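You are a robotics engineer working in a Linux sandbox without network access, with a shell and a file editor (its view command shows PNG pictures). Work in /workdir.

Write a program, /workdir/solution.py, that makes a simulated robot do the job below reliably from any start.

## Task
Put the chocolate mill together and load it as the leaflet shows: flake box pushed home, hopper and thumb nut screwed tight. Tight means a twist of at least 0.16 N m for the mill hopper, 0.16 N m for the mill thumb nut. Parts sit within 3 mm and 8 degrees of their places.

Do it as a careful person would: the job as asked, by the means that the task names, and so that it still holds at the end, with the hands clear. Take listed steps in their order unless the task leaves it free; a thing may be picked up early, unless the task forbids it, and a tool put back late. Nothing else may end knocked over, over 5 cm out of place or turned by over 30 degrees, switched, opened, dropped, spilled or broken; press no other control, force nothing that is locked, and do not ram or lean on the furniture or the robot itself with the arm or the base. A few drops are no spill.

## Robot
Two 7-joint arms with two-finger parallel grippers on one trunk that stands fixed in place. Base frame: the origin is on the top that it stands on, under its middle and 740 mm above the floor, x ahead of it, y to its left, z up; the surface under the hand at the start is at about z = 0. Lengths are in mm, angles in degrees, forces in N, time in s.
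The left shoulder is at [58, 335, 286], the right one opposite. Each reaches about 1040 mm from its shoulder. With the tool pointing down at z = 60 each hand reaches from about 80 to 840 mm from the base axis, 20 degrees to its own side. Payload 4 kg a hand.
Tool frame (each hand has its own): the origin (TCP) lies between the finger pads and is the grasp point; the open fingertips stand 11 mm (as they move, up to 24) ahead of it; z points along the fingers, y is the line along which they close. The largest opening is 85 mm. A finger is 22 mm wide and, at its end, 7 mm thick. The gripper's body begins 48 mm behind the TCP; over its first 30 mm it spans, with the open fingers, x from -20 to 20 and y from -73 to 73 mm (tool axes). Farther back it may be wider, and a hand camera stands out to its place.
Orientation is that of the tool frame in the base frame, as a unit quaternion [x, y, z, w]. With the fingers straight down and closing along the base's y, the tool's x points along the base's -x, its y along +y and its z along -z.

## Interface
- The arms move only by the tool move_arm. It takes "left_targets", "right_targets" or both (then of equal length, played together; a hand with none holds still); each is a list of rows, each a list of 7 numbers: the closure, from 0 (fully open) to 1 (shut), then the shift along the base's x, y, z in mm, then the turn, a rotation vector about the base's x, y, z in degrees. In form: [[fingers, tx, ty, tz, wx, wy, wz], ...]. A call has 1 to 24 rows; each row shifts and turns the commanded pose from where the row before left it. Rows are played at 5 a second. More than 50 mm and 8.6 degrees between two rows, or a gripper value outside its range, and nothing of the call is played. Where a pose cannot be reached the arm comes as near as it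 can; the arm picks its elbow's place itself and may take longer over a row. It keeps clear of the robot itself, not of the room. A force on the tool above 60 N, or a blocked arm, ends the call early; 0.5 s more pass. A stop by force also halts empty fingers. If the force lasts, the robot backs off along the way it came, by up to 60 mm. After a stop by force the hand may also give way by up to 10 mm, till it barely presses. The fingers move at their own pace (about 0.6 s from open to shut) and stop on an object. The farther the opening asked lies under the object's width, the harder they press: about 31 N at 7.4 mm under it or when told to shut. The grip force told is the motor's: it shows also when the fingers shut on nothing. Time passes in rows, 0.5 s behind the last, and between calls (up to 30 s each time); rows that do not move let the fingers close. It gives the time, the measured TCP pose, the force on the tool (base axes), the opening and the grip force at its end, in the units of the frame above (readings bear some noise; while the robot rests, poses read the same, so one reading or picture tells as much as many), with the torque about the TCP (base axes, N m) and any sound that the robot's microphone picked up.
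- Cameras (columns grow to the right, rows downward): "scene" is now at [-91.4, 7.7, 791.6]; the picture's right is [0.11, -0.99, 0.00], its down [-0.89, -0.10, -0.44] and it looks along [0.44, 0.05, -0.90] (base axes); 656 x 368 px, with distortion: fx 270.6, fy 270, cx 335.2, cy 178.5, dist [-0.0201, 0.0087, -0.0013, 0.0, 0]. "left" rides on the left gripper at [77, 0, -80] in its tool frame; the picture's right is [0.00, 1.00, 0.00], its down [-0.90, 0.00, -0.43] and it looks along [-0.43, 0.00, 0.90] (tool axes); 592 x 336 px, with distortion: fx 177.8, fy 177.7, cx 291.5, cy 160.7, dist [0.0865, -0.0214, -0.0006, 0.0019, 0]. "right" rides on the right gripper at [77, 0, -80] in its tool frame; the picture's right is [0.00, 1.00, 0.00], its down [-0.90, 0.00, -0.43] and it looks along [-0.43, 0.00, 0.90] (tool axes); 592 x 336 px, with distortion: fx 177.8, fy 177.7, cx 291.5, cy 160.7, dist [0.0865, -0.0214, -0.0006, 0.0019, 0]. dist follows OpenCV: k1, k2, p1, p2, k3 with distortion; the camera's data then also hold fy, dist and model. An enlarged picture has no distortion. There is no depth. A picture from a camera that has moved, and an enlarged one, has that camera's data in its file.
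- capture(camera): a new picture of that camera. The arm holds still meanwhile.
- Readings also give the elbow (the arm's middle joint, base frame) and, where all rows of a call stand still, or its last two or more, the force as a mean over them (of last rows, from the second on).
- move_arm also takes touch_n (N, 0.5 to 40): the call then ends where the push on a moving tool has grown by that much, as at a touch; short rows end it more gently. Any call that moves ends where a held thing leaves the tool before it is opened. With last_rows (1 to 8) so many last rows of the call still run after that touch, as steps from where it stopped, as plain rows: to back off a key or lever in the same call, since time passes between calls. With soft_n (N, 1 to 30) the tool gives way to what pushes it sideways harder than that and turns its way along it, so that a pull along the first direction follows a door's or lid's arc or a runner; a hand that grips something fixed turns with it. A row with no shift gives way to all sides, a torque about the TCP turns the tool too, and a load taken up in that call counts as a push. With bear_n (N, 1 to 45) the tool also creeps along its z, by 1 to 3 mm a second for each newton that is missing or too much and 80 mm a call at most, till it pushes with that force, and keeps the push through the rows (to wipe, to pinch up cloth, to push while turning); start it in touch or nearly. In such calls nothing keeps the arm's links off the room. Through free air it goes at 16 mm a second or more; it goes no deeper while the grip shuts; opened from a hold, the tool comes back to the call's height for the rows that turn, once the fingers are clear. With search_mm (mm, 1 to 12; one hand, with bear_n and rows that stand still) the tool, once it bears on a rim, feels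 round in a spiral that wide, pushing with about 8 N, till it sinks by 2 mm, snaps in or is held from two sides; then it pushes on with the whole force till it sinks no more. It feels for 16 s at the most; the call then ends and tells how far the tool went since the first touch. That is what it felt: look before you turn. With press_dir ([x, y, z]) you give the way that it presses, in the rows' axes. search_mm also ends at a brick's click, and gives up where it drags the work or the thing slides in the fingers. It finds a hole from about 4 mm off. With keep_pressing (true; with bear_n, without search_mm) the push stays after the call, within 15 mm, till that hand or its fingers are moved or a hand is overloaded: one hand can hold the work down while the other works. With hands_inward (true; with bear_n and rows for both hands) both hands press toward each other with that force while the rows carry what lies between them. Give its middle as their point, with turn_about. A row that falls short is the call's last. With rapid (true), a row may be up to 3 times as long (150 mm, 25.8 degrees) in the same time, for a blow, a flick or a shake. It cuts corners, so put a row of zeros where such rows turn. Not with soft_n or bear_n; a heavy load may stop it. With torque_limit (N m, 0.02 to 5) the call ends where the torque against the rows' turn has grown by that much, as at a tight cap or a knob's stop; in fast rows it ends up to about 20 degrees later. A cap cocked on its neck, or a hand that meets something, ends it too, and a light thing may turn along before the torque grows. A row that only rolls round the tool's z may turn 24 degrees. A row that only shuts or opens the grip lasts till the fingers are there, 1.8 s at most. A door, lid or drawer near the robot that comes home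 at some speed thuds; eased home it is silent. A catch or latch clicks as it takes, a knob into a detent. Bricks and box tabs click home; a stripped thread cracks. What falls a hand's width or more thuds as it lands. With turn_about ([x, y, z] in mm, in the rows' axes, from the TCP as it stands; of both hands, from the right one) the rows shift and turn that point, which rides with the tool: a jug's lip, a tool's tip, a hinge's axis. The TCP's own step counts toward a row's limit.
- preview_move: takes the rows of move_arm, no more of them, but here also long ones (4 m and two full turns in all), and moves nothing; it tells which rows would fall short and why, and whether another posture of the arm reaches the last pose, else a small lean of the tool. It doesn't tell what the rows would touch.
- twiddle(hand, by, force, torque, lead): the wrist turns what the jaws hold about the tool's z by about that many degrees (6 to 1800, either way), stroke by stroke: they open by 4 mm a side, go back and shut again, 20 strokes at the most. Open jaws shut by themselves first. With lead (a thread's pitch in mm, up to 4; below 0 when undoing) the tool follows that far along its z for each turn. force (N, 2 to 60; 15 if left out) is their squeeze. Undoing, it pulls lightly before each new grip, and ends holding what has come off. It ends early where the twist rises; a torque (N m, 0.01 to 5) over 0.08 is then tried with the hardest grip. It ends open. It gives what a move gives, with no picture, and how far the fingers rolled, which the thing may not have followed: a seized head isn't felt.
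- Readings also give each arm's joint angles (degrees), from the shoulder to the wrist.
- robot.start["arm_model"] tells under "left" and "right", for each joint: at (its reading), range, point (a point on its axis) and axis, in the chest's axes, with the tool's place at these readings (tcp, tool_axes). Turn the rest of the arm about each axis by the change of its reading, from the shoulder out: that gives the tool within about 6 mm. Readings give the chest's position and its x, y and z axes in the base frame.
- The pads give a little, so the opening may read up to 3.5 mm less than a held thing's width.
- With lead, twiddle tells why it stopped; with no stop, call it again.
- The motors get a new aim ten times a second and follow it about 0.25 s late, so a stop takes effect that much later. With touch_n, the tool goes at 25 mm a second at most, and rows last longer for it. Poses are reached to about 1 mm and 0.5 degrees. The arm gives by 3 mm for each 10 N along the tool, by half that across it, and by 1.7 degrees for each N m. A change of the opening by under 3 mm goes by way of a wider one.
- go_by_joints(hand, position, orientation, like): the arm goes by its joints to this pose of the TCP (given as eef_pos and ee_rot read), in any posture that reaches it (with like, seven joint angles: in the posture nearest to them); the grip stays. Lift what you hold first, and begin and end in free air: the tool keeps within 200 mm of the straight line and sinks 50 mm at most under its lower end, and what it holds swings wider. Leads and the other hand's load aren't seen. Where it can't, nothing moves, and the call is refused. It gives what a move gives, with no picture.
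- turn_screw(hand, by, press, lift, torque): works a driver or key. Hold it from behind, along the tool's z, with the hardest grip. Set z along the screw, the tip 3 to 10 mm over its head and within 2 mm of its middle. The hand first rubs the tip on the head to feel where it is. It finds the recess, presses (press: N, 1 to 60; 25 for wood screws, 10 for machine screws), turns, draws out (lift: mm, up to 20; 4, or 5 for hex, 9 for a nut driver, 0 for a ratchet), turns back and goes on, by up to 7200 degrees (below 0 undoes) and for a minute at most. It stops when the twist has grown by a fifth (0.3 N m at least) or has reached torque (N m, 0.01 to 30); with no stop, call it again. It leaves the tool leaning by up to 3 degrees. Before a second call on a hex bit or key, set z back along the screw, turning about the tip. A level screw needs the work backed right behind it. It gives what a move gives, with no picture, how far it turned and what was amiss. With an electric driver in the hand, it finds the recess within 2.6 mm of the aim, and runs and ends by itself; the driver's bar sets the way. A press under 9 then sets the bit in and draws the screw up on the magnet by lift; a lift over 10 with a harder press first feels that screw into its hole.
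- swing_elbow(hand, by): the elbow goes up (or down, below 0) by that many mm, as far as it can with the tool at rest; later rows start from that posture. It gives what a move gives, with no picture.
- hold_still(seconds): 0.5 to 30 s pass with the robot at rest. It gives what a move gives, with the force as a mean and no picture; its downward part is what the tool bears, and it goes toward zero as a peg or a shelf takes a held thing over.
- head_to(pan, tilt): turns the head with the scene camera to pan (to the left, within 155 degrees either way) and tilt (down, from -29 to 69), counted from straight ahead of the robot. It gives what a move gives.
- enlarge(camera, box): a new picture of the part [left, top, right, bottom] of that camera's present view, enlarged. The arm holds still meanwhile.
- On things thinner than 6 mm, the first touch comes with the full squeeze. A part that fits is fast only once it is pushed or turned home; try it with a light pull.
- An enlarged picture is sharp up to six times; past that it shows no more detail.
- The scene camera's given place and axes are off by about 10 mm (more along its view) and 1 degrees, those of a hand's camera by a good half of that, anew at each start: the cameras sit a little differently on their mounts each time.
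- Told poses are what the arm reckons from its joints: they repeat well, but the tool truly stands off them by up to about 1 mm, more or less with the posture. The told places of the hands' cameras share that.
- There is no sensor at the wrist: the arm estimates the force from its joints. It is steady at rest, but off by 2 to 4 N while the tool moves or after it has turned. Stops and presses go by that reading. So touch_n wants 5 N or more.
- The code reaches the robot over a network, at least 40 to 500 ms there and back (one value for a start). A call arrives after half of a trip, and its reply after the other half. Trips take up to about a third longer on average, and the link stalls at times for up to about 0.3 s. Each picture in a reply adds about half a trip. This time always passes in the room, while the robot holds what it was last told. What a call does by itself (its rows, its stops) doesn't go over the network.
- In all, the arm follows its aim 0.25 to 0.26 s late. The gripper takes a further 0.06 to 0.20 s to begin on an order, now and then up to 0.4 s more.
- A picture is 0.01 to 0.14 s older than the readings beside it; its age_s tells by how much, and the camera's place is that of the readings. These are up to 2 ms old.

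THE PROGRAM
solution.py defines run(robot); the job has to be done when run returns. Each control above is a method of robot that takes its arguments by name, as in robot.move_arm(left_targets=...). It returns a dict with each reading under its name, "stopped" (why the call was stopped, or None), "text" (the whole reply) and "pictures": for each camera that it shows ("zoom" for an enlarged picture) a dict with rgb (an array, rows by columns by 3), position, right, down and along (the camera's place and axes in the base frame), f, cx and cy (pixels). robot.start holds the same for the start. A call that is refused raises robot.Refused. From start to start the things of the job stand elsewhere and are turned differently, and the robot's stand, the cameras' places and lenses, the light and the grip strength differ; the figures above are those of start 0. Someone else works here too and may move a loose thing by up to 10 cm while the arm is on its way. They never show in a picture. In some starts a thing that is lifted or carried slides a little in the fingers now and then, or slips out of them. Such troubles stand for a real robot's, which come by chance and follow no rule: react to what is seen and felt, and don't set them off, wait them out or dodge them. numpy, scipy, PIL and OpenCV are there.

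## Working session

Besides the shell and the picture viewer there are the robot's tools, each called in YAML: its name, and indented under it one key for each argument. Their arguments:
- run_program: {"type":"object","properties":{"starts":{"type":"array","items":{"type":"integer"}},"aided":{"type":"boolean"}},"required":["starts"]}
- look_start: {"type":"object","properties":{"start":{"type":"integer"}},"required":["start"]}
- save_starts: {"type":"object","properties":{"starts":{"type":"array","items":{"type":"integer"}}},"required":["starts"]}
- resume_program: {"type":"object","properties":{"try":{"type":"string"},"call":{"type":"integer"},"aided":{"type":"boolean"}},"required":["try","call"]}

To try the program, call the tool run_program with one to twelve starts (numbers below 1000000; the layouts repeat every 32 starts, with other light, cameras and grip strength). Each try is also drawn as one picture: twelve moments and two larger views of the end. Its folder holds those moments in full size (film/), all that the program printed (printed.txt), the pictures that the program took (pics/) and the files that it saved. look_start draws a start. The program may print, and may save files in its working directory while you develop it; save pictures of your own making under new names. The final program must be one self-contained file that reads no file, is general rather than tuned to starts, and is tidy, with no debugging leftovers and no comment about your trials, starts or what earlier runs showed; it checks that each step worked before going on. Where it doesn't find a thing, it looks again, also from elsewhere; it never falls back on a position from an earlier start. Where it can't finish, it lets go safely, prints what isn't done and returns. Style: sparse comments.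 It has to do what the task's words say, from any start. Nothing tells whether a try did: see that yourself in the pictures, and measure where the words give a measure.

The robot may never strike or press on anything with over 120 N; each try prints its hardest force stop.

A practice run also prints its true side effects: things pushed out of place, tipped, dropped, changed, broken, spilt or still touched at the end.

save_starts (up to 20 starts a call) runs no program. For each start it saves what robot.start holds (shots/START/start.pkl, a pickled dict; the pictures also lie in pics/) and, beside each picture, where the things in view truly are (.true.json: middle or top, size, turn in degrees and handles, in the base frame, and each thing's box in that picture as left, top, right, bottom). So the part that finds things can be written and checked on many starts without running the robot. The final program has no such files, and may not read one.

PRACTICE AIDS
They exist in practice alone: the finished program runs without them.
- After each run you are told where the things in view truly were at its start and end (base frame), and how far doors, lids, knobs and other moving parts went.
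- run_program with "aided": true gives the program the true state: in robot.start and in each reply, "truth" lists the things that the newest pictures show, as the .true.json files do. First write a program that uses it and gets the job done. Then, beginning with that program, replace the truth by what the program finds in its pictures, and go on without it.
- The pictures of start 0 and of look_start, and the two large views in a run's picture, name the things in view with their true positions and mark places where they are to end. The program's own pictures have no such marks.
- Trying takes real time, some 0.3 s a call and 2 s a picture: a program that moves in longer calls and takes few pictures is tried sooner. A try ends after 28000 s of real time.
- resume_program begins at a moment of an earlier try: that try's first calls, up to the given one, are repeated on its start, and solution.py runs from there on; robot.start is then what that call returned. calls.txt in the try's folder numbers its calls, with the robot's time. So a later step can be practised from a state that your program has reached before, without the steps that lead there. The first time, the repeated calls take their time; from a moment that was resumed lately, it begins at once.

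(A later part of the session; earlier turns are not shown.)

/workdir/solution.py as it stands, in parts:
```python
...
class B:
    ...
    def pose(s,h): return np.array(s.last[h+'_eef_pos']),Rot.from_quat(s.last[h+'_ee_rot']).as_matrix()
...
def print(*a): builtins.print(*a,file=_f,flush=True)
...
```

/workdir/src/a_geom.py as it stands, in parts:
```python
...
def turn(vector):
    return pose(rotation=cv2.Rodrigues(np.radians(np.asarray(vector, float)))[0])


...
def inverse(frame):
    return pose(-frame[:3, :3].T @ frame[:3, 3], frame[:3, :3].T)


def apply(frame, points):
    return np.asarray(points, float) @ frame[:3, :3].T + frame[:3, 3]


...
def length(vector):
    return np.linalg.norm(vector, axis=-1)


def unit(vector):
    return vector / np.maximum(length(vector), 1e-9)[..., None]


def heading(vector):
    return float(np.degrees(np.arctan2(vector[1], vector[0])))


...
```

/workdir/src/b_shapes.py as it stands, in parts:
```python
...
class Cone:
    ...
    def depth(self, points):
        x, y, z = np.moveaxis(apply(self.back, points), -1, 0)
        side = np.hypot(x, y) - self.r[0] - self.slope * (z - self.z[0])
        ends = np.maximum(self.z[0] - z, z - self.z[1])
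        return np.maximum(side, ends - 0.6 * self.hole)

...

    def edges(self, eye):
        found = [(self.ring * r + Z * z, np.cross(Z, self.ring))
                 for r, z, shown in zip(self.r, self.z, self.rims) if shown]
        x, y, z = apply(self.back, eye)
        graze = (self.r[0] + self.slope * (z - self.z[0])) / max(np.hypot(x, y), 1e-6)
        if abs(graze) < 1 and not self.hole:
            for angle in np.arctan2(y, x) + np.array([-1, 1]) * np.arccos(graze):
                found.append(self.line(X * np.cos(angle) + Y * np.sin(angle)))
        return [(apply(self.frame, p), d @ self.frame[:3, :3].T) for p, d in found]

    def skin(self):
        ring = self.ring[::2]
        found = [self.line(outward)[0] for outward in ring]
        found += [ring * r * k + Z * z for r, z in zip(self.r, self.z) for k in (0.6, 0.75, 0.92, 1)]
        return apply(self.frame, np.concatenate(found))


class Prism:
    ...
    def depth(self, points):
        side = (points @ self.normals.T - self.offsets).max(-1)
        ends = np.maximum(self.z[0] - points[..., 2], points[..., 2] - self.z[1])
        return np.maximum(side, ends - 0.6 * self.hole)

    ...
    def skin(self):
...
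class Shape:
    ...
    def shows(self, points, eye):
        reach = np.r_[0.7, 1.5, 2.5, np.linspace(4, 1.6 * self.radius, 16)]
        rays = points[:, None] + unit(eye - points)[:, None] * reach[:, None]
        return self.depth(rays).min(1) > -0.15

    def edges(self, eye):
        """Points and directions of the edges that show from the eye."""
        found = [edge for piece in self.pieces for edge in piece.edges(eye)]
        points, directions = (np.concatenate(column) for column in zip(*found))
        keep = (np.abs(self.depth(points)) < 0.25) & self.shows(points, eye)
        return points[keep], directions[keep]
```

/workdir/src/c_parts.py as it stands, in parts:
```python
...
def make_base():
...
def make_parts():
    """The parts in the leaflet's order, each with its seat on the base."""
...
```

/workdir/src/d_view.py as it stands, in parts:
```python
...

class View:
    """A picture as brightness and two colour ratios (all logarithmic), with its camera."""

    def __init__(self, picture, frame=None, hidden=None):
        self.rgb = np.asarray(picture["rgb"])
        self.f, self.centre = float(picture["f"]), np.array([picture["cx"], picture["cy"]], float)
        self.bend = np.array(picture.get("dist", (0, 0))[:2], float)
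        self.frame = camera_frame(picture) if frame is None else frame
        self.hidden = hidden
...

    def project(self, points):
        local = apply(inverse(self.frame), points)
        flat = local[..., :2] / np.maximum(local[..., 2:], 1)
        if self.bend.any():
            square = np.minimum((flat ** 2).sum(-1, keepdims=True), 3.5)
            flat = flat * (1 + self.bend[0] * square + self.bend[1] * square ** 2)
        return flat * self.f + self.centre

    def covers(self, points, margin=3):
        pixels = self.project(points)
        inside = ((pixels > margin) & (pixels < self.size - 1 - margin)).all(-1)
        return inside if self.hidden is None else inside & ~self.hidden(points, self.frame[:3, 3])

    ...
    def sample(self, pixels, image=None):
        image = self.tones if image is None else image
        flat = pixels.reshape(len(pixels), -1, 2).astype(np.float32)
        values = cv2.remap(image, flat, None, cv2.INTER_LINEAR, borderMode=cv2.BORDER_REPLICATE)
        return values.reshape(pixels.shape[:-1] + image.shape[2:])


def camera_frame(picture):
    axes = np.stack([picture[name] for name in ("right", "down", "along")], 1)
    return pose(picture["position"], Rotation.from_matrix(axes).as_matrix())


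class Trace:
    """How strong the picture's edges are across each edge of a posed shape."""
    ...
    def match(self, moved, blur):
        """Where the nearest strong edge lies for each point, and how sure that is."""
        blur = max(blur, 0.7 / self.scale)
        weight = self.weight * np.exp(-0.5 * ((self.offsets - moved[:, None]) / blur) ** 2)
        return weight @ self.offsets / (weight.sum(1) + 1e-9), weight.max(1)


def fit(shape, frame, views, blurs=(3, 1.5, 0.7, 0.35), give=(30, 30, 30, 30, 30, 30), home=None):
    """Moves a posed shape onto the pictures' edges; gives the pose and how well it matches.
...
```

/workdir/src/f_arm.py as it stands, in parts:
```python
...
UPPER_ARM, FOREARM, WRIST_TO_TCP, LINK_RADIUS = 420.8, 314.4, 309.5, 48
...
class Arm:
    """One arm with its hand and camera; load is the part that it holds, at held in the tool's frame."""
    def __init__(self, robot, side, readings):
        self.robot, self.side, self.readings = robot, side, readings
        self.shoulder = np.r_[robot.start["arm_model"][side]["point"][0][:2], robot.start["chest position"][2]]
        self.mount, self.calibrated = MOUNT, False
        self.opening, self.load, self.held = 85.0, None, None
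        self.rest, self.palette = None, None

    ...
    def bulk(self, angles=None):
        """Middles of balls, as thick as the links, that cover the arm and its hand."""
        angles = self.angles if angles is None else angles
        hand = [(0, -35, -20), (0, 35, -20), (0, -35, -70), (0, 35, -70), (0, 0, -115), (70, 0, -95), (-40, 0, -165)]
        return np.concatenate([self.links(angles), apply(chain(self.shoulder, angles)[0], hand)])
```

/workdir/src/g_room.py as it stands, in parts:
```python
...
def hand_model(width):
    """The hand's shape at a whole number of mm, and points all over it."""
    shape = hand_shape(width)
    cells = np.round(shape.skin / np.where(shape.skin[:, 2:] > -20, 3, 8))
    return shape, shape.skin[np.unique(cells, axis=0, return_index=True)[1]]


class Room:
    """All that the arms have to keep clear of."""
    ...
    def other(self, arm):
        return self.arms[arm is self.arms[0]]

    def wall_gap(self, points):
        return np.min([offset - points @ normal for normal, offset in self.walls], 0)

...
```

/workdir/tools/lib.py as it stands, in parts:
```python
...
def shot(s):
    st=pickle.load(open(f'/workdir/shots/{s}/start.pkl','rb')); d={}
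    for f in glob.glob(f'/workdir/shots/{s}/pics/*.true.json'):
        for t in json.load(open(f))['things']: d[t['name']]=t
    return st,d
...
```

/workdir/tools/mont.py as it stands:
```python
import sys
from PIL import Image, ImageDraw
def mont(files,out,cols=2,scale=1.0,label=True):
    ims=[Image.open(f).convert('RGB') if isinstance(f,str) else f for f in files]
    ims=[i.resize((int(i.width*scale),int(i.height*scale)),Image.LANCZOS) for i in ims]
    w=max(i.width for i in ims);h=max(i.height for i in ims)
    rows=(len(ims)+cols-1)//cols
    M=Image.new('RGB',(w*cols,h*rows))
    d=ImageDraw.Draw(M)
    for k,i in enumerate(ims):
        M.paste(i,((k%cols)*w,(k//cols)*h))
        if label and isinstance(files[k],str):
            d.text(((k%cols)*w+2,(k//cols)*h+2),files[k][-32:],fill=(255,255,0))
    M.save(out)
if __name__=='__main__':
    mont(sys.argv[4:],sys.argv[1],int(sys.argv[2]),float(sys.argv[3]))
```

View /workdir/tmp/a.png

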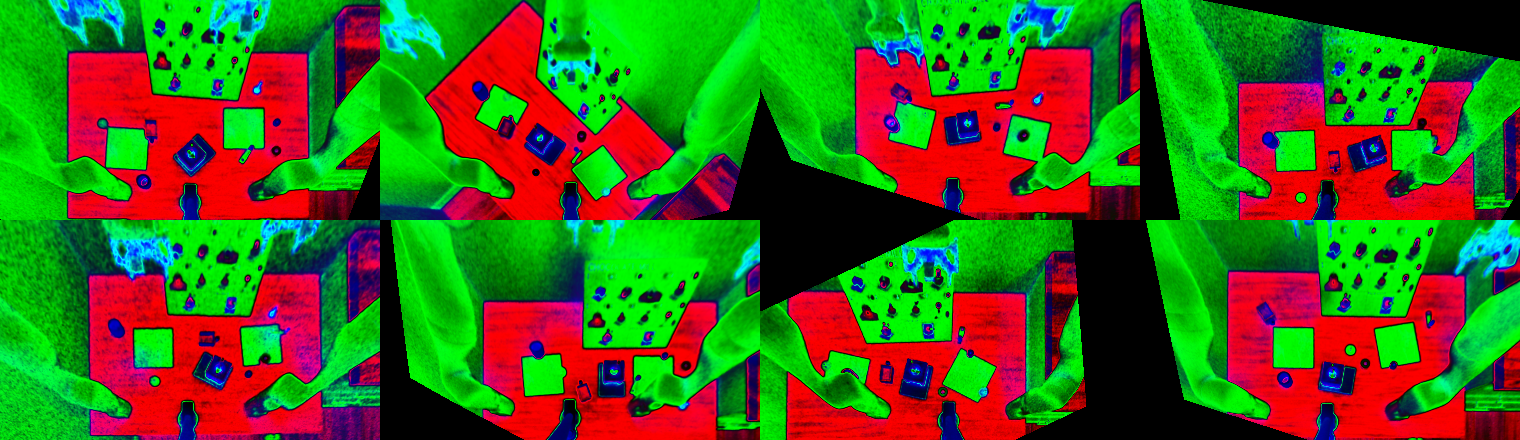

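```bash
cd /workdir && python3 - <<'EOF'
p='src/d_view.py';s=open(p).read()
a=s.index('class View:');b=s.index('    def project')
s=s[:a]+'''# The range of each paint's tones, counted from those of the table's wood.
PAINTS = {
    "wood": ((-1.2, -0.05, -0.07), (0.5, 0.05, 0.09)),
    "grey": ((-1.0, -0.26, -0.32), (0.7, -0.15, -0.19)),
    "steel": ((-0.6, -0.28, -0.34), (0.8, -0.11, -0.15)),
    "black": ((-1.8, -0.28, -0.36), (-0.5, -0.10, -0.16)),
    "green": ((-1.2, -0.52, -0.28), (-0.1, -0.27, -0.12)),
    "brown": ((-1.1, 0.08, -0.17), (-0.25, 0.32, 0.0)),
    "brass": ((-0.9, 0.04, 0.28), (0.3, 0.36, 0.75)),
    "beech": ((-0.6, 0.04, 0.03), (0.3, 0.17, 0.18)),
    "cream": ((-0.1, -0.20, -0.14), (0.7, -0.07, 0.03)),
}
PAINT_SLACK = np.float32([0.12, 0.025, 0.03])


class View:
    """A picture as tones (brightness and two colour ratios, all logarithmic), with its camera."""

    def __init__(self, picture, frame=None, wood=(0, 0, 0), hidden=None):
        self.rgb = np.asarray(picture["rgb"])
        self.f, self.centre = float(picture["f"]), np.array([picture["cx"], picture["cy"]], float)
        self.bend = np.array(picture.get("dist", (0, 0))[:2], float)
        self.frame = camera_frame(picture) if frame is None else frame
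        self.wood, self.hidden = np.float32(wood), hidden
        self.size = np.array(self.rgb.shape[1::-1])
        red, green, blue = cv2.split(np.log(cv2.GaussianBlur(self.rgb.astype(np.float32), (0, 0), 0.7) + 14))
        self.tones = cv2.merge([(red + green + blue) / 3, 2 * (red - green), 1.5 * (green - blue)]) - self.wood

    def around(self, point, radius, scale):
        """The part of the picture round a point, at so many pixels for one mm at most."""
        middle, half = self.project(point), 1.2 * radius * self.scale(point)
        low = np.clip(middle - half, 0, self.size - 16).astype(int)
        high = np.clip(middle + half, low + 16, self.size).astype(int)
        zoom = min(1.0, max(scale / self.scale(point), 12 / (high - low).min()))
        rgb = cv2.resize(self.rgb[low[1]:high[1], low[0]:high[0]], None, fx=zoom, fy=zoom,
                         interpolation=cv2.INTER_AREA)
        cx, cy = (self.centre - low + 0.5) * zoom - 0.5
        return View(dict(rgb=rgb, f=self.f * zoom, cx=cx, cy=cy, dist=self.bend), self.frame, self.wood, self.hidden)

    def ray(self, pixel):
        bent = (np.asarray(pixel, float) - self.centre) / self.f
        flat = bent
        for _ in range(4):
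            flat = bent / (1 + self.bend[0] * (flat @ flat) + self.bend[1] * (flat @ flat) ** 2)
        return self.frame[:3, :3] @ np.r_[flat, 1]

    def point_at(self, pixel, height):
        ray = self.ray(pixel)
        return self.frame[:3, 3] + ray * (height - self.frame[2, 3]) / min(ray[2], -0.05)

'''+s[b:]
s=s.replace('def camera_frame','''def likeness(tones, paint):
    low, high = np.float32(PAINTS[paint])
    beyond = np.maximum(np.maximum(low - tones, tones - high), 0) / PAINT_SLACK
    return np.exp(-0.5 * (beyond ** 2).sum(-1))


def wood_tone(picture):
    """The table's tone in a camera's wide picture."""
    view = View(picture)
    points = np.stack(np.meshgrid(np.arange(0.0, 450, 8), np.arange(-400.0, 400, 8), [0.0]), -1).reshape(-1, 3)
    tones = view.sample(view.project(points[view.covers(points)]))
    return np.median(tones[tones[:, 2] > np.percentile(tones[:, 2], [5, 85]).mean()], 0)


def camera_frame''')
open(p,'w').write(s)
EOF
cat > src/e_find.py <<'EOF'
# ---------------------------------------------------------------- finding things

LEVEL = (30, 30, 0.5, 0.2, 0.2, 30)


def edge_maps(view):
    """For eight directions, how clearly an edge runs across it at each pixel."""
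    dx, dy = (cv2.Sobel(view.tones, cv2.CV_32F, *order, scale=0.25) for order in ((1, 0), (0, 1)))
    xx, xy, yy = (dx * dx).sum(-1), (dx * dy).sum(-1), (dy * dy).sum(-1)
    floor = max(0.04 ** 2, 6 * float(np.percentile(xx + yy, 30)))
    maps = []
    for angle in np.arange(8) * np.pi / 8:
        cos, sin = float(np.cos(angle)), float(np.sin(angle))
        power = cos * cos * xx + 2 * cos * sin * xy + sin * sin * yy
        clear = cv2.GaussianBlur(power / (power + floor) * (power / (xx + yy + 1e-9)) ** 3, (0, 0), 0.8)
        maps.append(clear - 0.5 * cv2.GaussianBlur(clear, (0, 0), 4))
    return maps


def turnings(thing, rests):
    """The ways it may lie: upright or leaning on an edge, and on the given other sides."""
    spins = [turn(Z * spin) for spin in np.arange(0, thing.period or 1, 7.5 if thing.period == 360 else 22.5)]
    if thing.seat is None:
        return spins
    leans = ([turn(axis * 11) for axis in (X, -X, Y, -Y)] if thing.period == 360 else
             [turn(apply(turn(Z * way), X * lean)) for lean in (14, 29) for way in range(0, 360, 40)])
    found = [spin @ lean for spin in spins for lean in [np.eye(4), *leans]]
    return found + [turn(Z * spin) @ rest for rest in rests for spin in range(0, 360, 8)]


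def painted(shape, frame, eye):
    """Some of the points that show from the eye, for each paint."""
    found = {}
    for paint in sorted(set(shape.paints) - {""}):
        points = shape.skin[shape.paints == paint]
        points = points[::len(points) // 45 | 1]
        points = points[shape.shows(points, apply(inverse(frame), eye))]
        if len(points) > 3:
            found[paint] = apply(frame, points + 0.12 * (points.mean(0) - points))
    return found


def paint_match(shape, frame, view):
    shares = []
    for paint, points in painted(shape, frame, view.frame[:3, 3]).items():
        points = points[view.covers(points)]
        if len(points) > 3:
            shares.append(likeness(view.sample(view.project(points)), paint).mean())
    return float(np.mean(shares)) if shares else 0.0


def quality(shape, frame, view):
    """From 0 to 1: how well the picture bears out the shape in that pose."""
    trace = Trace(shape, frame, view, 4)
    if not len(trace.points):
        return 0.0
    edges = trace.match(np.zeros(len(trace.points)), 0.6)[1].mean()
    return float(edges * min(1, 0.3 + paint_match(shape, frame, view)) * min(1, trace.share / 0.4))


def search(thing, view, near, reach, turns, ground=4.0, keep=6):
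    """The best pose for the thing within reach of a point, and its quality."""
    shape, eye = thing.shape, view.frame[:3, 3]
    small = view.around(near, reach + shape.radius, 34 / shape.radius)
    paints = sorted(set(shape.paints) - {""})
    span = int(reach * small.scale(near)) + 1
    maps = np.pad(np.array(edge_maps(small) + [likeness(small.tones, paint) for paint in paints], np.float32),
                  ((0, 0), (2 * span, 2 * span), (2 * span, 2 * span)))
    windows = np.lib.stride_tricks.sliding_window_view(maps, (2 * span + 1,) * 2, axis=(1, 2))

    def tally(layers, pixels):
        column, row = np.clip(np.round(pixels).astype(int) + span, 0, small.size + 2 * span - 1).T
        return windows[layers, row, column].mean(0)

    guesses = []
    for turning in turns:
        centred = turning @ pose(-shape.middle)
        height = near[2] if ground is None else ground - apply(centred, shape.skin[::3])[:, 2].min()
        frame = pose(small.point_at(small.project(near), height)) @ centred
        points, directions = shape.edges(apply(inverse(frame), eye), 2)
        pixels = small.project(apply(frame, points))
        along = small.project(apply(frame, points + directions)) - pixels
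        score = tally(np.round(np.arctan2(along[:, 0], -along[:, 1]) * 8 / np.pi).astype(int) % 8, pixels)
        for paint, spots in painted(shape, frame, eye).items():
            score = score + 0.25 / len(paints) * tally(8 + paints.index(paint), small.project(spots))
        row, column = np.unravel_index(score.argmax(), score.shape)
        middle = small.point_at(small.project(near) + (column - span, row - span), height)
        guesses.append((score.max(), pose(middle) @ centred))
    guesses.sort(key=lambda guess: -guess[0])
    coarse = shape.radius / 22
    give = (30, 30, 8, *((8, 8, 10) if thing.seat is not None else (1, 1, 10)))
    fits = [fit(shape, frame, [view], (coarse, coarse, 0.6 * coarse, 0.8, 0.5), give)[0] for _, frame in guesses[:keep]]
    return max(((frame, quality(shape, frame, view)) for frame in fits), key=lambda found: found[1])


def hints(thing, view, count):
    """Pixels where the thing's paint gathers; steel also has to be dotted with holes."""
    scale = view.scale(view.point_at(view.size / 2, 0))
    size = min(12.0, thing.shape.radius / 3) if thing.period != 360 or thing.seat is None else 6.0
    clue = likeness(cv2.GaussianBlur(view.tones, (0, 0), 1.0), thing.paint)
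    if thing.paint == "steel":
        kernel = cv2.getStructuringElement(cv2.MORPH_ELLIPSE, (2 * int(2 * scale + 1) + 1,) * 2)
        clue = clue * np.clip(cv2.morphologyEx(view.tones[..., 0], cv2.MORPH_BLACKHAT, kernel) * 12 - 0.3, 0.1, 4)
    clue = cv2.GaussianBlur(clue, (0, 0), max(1.0, size * scale))
    rows, columns = np.nonzero((clue == ndimage.maximum_filter(clue, int(40 * scale) | 1)) & (clue > 0.12))
    order = np.argsort(-clue[rows, columns])[:count]
    return list(zip(columns[order], rows[order]))


class Plan:
    """The table from above: where wood shows, and where something grey."""

    CELL = 5.0

    def __init__(self, view):
        self.view = view
        xs, ys = np.arange(-150, 1100, self.CELL), np.arange(-1000, 1000, self.CELL)
        self.points = np.stack(np.meshgrid(xs, ys, [0.0], indexing="ij"), -1)[:, :, 0]
        seen = view.covers(self.points.reshape(-1, 3)).reshape(len(xs), len(ys))
        tones = view.sample(view.project(self.points))
        self.wood, self.grey = (np.float32(likeness(tones, paint) * seen) for paint in ("wood", "grey"))

    def walls(self):
        """The table's right, left and far edges, as outward normals and offsets."""
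        wood = ndimage.binary_opening(cv2.blur(self.wood, (3, 3)) > 0.6, iterations=2)
        spots, best = self.points[wood & (self.points[..., 0] > 100)], (-1, [])
        for skew in np.arange(-60, 60, 0.5):
            points, walls, sharpness = spots, [], 0
            for way in (-90, 90, 0):
                normal = apply(turn(Z * (skew + way)), X)
                counts = np.histogram(points @ normal, 240, (250, 250 + 240 * self.CELL))[0]
                end = int(np.argmax(np.convolve(counts, np.ones(4), "valid") < 10))
                sharpness += counts[max(0, end - 3):end].sum()
                walls.append((normal, 250 + end * self.CELL))
                points = points[points @ normal < walls[-1][1]]
            best = max(best, (sharpness, walls), key=lambda found: found[0])
        return best[1]

    def find(self, patches, spins, allowed):
        """Where grey (weight above zero) and wooden patches fit best: the score and the pose."""
        half = int(np.abs([patch[:4] for patch in patches]).max() * 1.42 / self.CELL)
        steps = np.arange(-half, half + 1) * self.CELL
        grid = np.stack(np.meshgrid(steps, steps, [0.0], indexing="ij"), -1)[:, :, 0]
        best = (-1.0, None)
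        for spin in spins:
            x, y, _ = np.moveaxis(apply(turn(Z * -spin), grid), -1, 0)
            masks = [(x > x0) & (x <= x1) & (y > y0) & (y <= y1) for x0, x1, y0, y1, _ in patches]
            kernel = sum(mask * patch[4] / mask.sum() for mask, patch in zip(masks, patches))
            score = cv2.filter2D(self.grey - self.wood, -1, np.float32(kernel), borderType=cv2.BORDER_CONSTANT)
            cell = np.unravel_index(np.where(allowed, score, -1).argmax(), score.shape)
            if score[cell] > best[0]:
                best = (score[cell], pose(self.points[cell]) @ turn(Z * spin))
        return best

    def leaflet(self, skew, inside):
        patches = [(0, 70, -205, 205, 0.4), (-30, 0, -210, 210, -0.3),
                   (0, 50, 230, 270, -0.15), (0, 50, -270, -230, -0.15)]
        foot = self.find(patches, skew + np.arange(-20, 21, 2), inside > 100)[1]
        return fit(LEAFLET, foot @ LEAFLET_LEAN, [self.view], (12, 8, 5, 3), (20, 20, 0.5, 0.2, 0.2, 3))[0]

    def boards(self, allowed):
        patches = [(-100, 100, -100, 100, 0.6), (100, 120, -100, 100, -0.1), (-120, -100, -100, 100, -0.1),
                   (-100, 100, 100, 120, -0.1), (-100, 100, -120, -100, -0.1)]
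        found = []
        while len(found) < 4:
            score, board = self.find(patches, range(0, 90, 3), allowed)
            if score < 0.33:
                break
            found.append(fit(BOARD, board, [self.view], (6, 4, 2.5, 2), (10, 10, 0.5, 0.2, 0.2, 3))[0])
            allowed = allowed & (length(self.points - board[:3, 3]) > 195)
        return found


EOF
python3 - <<'EOF'
p='/workdir/src/b_shapes.py';s=open(p).read()
s=s.replace('''    def edges(self, eye):
        """Points and''','''    def edges(self, eye, stride=1):
        """Points and''').replace("(np.concatenate(column) for column in zip(*found))","(np.concatenate(column)[::stride] for column in zip(*found))")
open(p,'w').write(s)
p='/workdir/src/f_arm.py';s=open(p).read()
s=s.replace("self.rest, self.palette = None, None",'self.rest, self.wood = None, wood_tone(robot.start["pictures"][side])')
open(p,'w').write(s)
EOF
cat > src/h_eyes.py <<'EOF'
# ---------------------------------------------------------------- looking

FOUND, SURE = 0.45, 0.62


class Eyes:
    """The three cameras, and what is known of how they sit on their mounts."""

    def __init__(self, robot, room):
        self.robot, self.room = robot, room
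        self.lenses = dict(robot.start["pictures"])
        self.wood, self.head_error = wood_tone(self.lenses["scene"]), np.eye(4)

    def behind_arms(self):
        balls = np.concatenate([arm.bulk() for arm in self.room.arms])

        def hidden(points, eye):
            spread = np.sqrt(np.maximum(1 - ((LINK_RADIUS + 4) / length(balls - eye)) ** 2, 0))
            return (np.float32(unit(points - eye)) @ np.float32(unit(balls - eye)).T > spread).any(-1)
        return hidden

    @staticmethod
    def behind_fingers(arm):
        shape, back = hand_model(round(arm.width))[0], inverse(arm.tool)

        def hidden(points, eye):
            points, eye = apply(back, points), apply(back, eye)
            planes = np.array([19, 13, 10, 5, 0, -5, -10])
            shares = np.clip((planes - eye[0]) / np.minimum(points[..., :1] - eye[0], -1e-3), 0, 1)
            return shape.depth(eye + shares[..., None] * (points - eye)[..., None, :]).min(-1) < 1
        return hidden

    def view(self, picture, arm=None):
        if arm:
            return View(picture, arm.tool @ arm.mount, arm.wood, self.behind_fingers(arm))
        return View(picture, camera_frame(picture) @ self.head_error, self.wood, self.behind_arms())

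    def turn_head(self, pan, tilt):
        self.robot.head_to(pan=float(pan), tilt=float(tilt))
        self.lenses["scene"] = self.robot.capture(camera="scene")["pictures"]["scene"]
        return self.view(self.lenses["scene"])

    def close_up(self, point, radius, arm=None):
        """An enlarged picture round a point, from a hand's camera or else the head's."""
        camera = arm.side if arm else "scene"
        wide = self.view(self.lenses[camera], arm)
        toward = unit(point - wide.frame[:3, 3])
        sideways = unit(np.cross(wide.frame[:3, 1], toward))
        spokes = np.array([sideways, np.cross(toward, sideways)])
        pixels = wide.project(point + radius * np.concatenate([spokes, -spokes]))
        half = wide.size * np.clip((np.ptp(pixels, axis=0) / wide.size).max(), 1 / 6, 0.9) / 2
        middle = np.clip((pixels.min(0) + pixels.max(0)) / 2, half, wide.size - half)
        box = np.round(np.r_[middle - half, middle + half]).astype(int).tolist()
        return self.view(self.robot.enlarge(camera=camera, box=box)["pictures"]["zoom"], arm)

    def table_spots(self, step, margin):
        spots = np.array([(x, y, 0.0) for x in np.arange(-40, 950, step) for y in np.arange(-900, 901, step)])
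        return spots[self.on_table(spots, margin)]

    def on_table(self, points, margin=25):
        """Whether a loose part could lie there."""
        sheet = apply(LEAFLET_LEAN @ inverse(self.room.leaflet), points)
        behind = (sheet[..., 0] > -5) & (np.abs(sheet[..., 1]) < 215)
        return (self.room.wall_gap(points) > margin) & (points[..., 0] > -90) & ~behind

    def tiles(self):
        """Enlarged pictures from the head that between them cover the table."""
        spots, views = self.table_spots(40, 60), []
        spots = spots[self.view(self.lenses["scene"]).covers(spots, 12)]
        while len(spots) and len(views) < 12:
            corner = spots[np.argmax(spots[:, 1] - 0.2 * spots[:, 0])]
            near = spots[(np.abs(spots - corner) < (330, 560, 1)).all(1)]
            views.append(self.close_up((near.min(0) + near.max(0)) / 2, 200))
            pixels = views[-1].project(spots)
            covered = ((pixels > 25) & (pixels < views[-1].size - 25)).all(1)
            spots = spots[~covered & (length(spots - corner) > 1)]
        return views

    def pin_down(self, thing, view, near, reach):
        """Searches for the thing as it usually lies, then on its other sides."""
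        usual = thing.rests[:2] if thing.name == "crank" else ()
        found = search(thing, view, near, reach, turnings(thing, usual))
        if found[1] < SURE + 0.1 and thing.rests:
            rests = [turn(Z * spin) @ rest for rest in thing.rests for spin in range(0, 360, 8)]
            fallen = search(thing, view, near, reach, rests)
            if fallen[1] > found[1] + 0.06:
                return fallen
        return found

    def is_vacant(self, thing, point):
        others = [other for other in self.room.things if other is not thing and other.frame is not None]
        return all(other.shape.depth(apply(inverse(other.frame), point)) > 6
                   and length(other.middle - point) > 0.6 * other.shape.radius for other in others)

    def find(self, thing, views, arm=None):
        """Looks for the thing in wide pictures and makes sure in a close one."""
        shape, leads = thing.shape, []
        spot = shape.skin[shape.paints == thing.paint].mean(0)
        reach = length(spot - shape.middle) + 0.5 * shape.radius
        upright = [turn(Z * spin) for spin in np.arange(0, thing.period or 1, 12 if thing.period == 360 else 45)]
        for view in views:
            points = [view.point_at(pixel, spot[2] + 4) for pixel in hints(thing, view, 40)]
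            points = [p for p in points if self.on_table(p) and view.covers(p) and self.is_vacant(thing, p)]
            leads += [(search(thing, view, p, reach, upright, keep=1)[1], p) for p in points[:4]]
        leads.sort(key=lambda lead: -lead[0])
        best, tried = (None, FOUND), []
        for _, point in leads:
            if len(tried) < 3 and best[1] < SURE and all(length(point - other) > 25 for other in tried):
                tried.append(point)
                view = self.close_up(point, reach + shape.radius, arm)
                best = max(best, self.pin_down(thing, view, point, reach), key=lambda found: found[1])
        thing.frame = best[0]
        return thing.frame is not None


EOF
cat > tools/build.py <<'EOF'
import sys,glob
src=''.join(open(f).read() for f in sorted(glob.glob('/workdir/src/*.py')))
open('/workdir/solution.py','w').write((src+''.join(open(f).read() for f in sys.argv[1:])).rstrip()+'\n')
EOF
cat >> tools/lib.py <<'EOF'
class Fake:
    class Refused(Exception): pass
    def __init__(s,st): s.start=st
def world(st):
    r=Fake(st); rd=dict(st); arms=[Arm(r,h,rd) for h in('left','right')]; room=Room(arms,[make_base(),*make_parts()]); return room,Eyes(r,room)
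EOF
cat > tmp/t.py <<'EOF'
exec(open('tools/lib.py').read())
for s in range(16):
    st,tr=shot(s); room,eyes=world(st); t=time.time()
    P=Plan(eyes.view(st['pictures']['scene'])); room.walls=P.walls(); sk=heading(room.walls[2][0])
    room.leaflet=P.leaflet(sk,room.wall_gap(P.points)); B=P.boards(eyes.on_table(P.points,100)&eyes.on_table(P.points+90*room.walls[2][0],0))
    F=room.leaflet@inverse(LEAFLET_LEAN); L=tr['chocolate mill leaflet']
    bt=np.array([t['centre'] for n,t in tr.items() if 'board' in n])
    print(s,round(sk,1),[int(w[1]) for w in room.walls],apply(inverse(F),L['centre'])[:2].round(),round(heading(F[:3,0])-90-L['yaw']),[(bt-b[:3,3])[np.argmin(length(bt-b[:3,3]))][:2].round() for b in B],round(time.time()-t,1))
EOF
python3 tmp/t.py
```

```text
0 0.0 [590, 615, 740] [102.  -2.] 0 [array([10.,  1.]), array([11., -9.])] 0.9
1 0.5 [570, 600, 660] [ 77. -11.] 1 [array([-19., -10.]), array([-13.,  -6.])] 0.9
2 -45.0 [250, 870, 540] [89.  8.] 0 [array([7., 1.]), array([10., 11.]), array([ 396., -331.]), array([ 371., -543.])] 1.0
3 0.0 [705, 475, 760] [82. 17.] 0 [array([-17.,  18.]), array([-13.,  15.])] 0.8
4 -0.5 [490, 710, 660] [84.  5.] 0 [array([-8.,  5.]), array([-9., -2.])] 0.9
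5 0.0 [640, 535, 755] [89.  5.] 0 [array([-6.,  3.]), array([-7.,  6.])] 0.9
6 0.0 [610, 585, 750] [98. 14.] 0 [array([8., 9.]), array([ 7., 14.])] 0.9
7 1.5 [325, 445, 595] [ 95. -18.] 1 [array([   1., -596.])] 0.6
8 0.5 [655, 500, 730] [102. -22.] 1 [array([  7., -14.]), array([  1., -22.])] 0.8
9 0.0 [735, 435, 595] [90. -0.] 1 [array([  -9., -552.]), array([ 0., -1.])] 0.8
10 -1.5 [365, 815, 640] [99. -9.] 0 [array([ 6., -8.])] 0.6
11 -0.5 [415, 785, 750] [91. 18.] -1 [array([ 2., 23.]), array([-1., 14.])] 0.9
12 -0.5 [425, 740, 695] [90.  3.] -1 [array([-6., -0.]), array([-8.,  3.])] 0.9
13 0.0 [675, 515, 745] [104.  -8.] -1 [array([  6., -13.]), array([12., -9.])] 0.9
14 0.0 [665, 505, 735] [104.  -9.] 0 [array([ 6., -8.]), array([ 7., -8.])] 0.9
15 -1.0 [640, 540, 695] [97. 18.] -1 [array([ 7., 14.]), array([-4., 14.])] 0.9
```

```bash
cd /workdir && ls -la . src tools tmp runs && wc -l src/*.py tools/*.py
```

```text
.:
total 52
drwxr-xr-x  9 agent agent 4096 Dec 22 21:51 .
drwxr-xr-x 22 root  root  4096 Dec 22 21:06 ..
drwxr-xr-x  2 agent agent 4096 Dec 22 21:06 pics
drwxr-xr-x  6 agent agent 4096 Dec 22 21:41 runs
drwxr-xr-x 18 agent agent 4096 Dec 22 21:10 shots
-rw-r--r--  1 agent agent 8754 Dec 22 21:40 solution.py
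drwxr-xr-x  2 agent agent 4096 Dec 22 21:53 src
drwxr-xr-x  3 agent agent 4096 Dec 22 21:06 start0
drwxr-xr-x  2 agent agent 4096 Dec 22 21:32 tmp
drwxr-xr-x  2 agent agent 4096 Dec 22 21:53 tools

runs:
total 24
drwxr-xr-x 6 agent agent 4096 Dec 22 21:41 .
drwxr-xr-x 9 agent agent 4096 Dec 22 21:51 ..
drwxr-xr-x 4 agent agent 4096 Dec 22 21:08 001_start0
drwxr-xr-x 4 agent agent 4096 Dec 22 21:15 003_start0
drwxr-xr-x 4 agent agent 4096 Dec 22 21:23 004_start0
drwxr-xr-x 4 agent agent 4096 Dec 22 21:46 005_start8

src:
total 76
drwxr-xr-x 2 agent agent 4096 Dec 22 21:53 .
drwxr-xr-x 9 agent agent 4096 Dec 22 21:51 ..
-rw-r--r-- 1 agent agent 1709 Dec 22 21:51 a_geom.py
-rw-r--r-- 1 agent agent 5795 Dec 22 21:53 b_shapes.py
-rw-r--r-- 1 agent agent 7882 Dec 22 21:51 c_parts.py
-rw-r--r-- 1 agent agent 8195 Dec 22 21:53 d_view.py
-rw-r--r-- 1 agent agent 9191 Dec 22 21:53 e_find.py
-rw-r--r-- 1 agent agent 6191 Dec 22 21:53 f_arm.py
-rw-r--r-- 1 agent agent 7143 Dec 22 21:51 g_room.py
-rw-r--r-- 1 agent agent 5967 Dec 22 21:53 h_eyes.py

tmp:
total 3800
drwxr-xr-x 2 agent agent    4096 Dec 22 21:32 .
drwxr-xr-x 9 agent agent    4096 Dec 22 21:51 ..
-rw-r--r-- 1 agent agent     256 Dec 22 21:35 Xr.npy
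-rw-r--r-- 1 agent agent  866815 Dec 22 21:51 a.png
-rw-r--r-- 1 agent agent 1205124 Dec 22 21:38 b.png
-rw-r--r-- 1 agent agent 1790115 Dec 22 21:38 c.png
-rw-r--r-- 1 agent agent    1988 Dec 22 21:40 e.py
-rw-r--r-- 1 agent agent     718 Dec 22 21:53 t.py

tools:
total 36
drwxr-xr-x 2 agent agent 4096 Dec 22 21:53 .
drwxr-xr-x 9 agent agent 4096 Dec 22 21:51 ..
-rw-r--r-- 1 agent agent  198 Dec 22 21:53 build.py
-rw-r--r-- 1 agent agent 2888 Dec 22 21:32 dims.py
-rw-r--r-- 1 agent agent 6766 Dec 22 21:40 explib.py
-rw-r--r-- 1 agent agent 1551 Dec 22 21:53 lib.py
-rw-r--r-- 1 agent agent  735 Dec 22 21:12 mont.py
-rw-r--r-- 1 agent agent  833 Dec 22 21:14 tab.py
   72 src/a_geom.py
  120 src/b_shapes.py
  152 src/c_parts.py
  159 src/d_view.py
  173 src/e_find.py
  139 src/f_arm.py
  143 src/g_room.py
  115 src/h_eyes.py
    3 tools/build.py
   44 tools/dims.py
  118 tools/explib.py
   25 tools/lib.py
   16 tools/mont.py
   18 tools/tab.py
 1297 total
```

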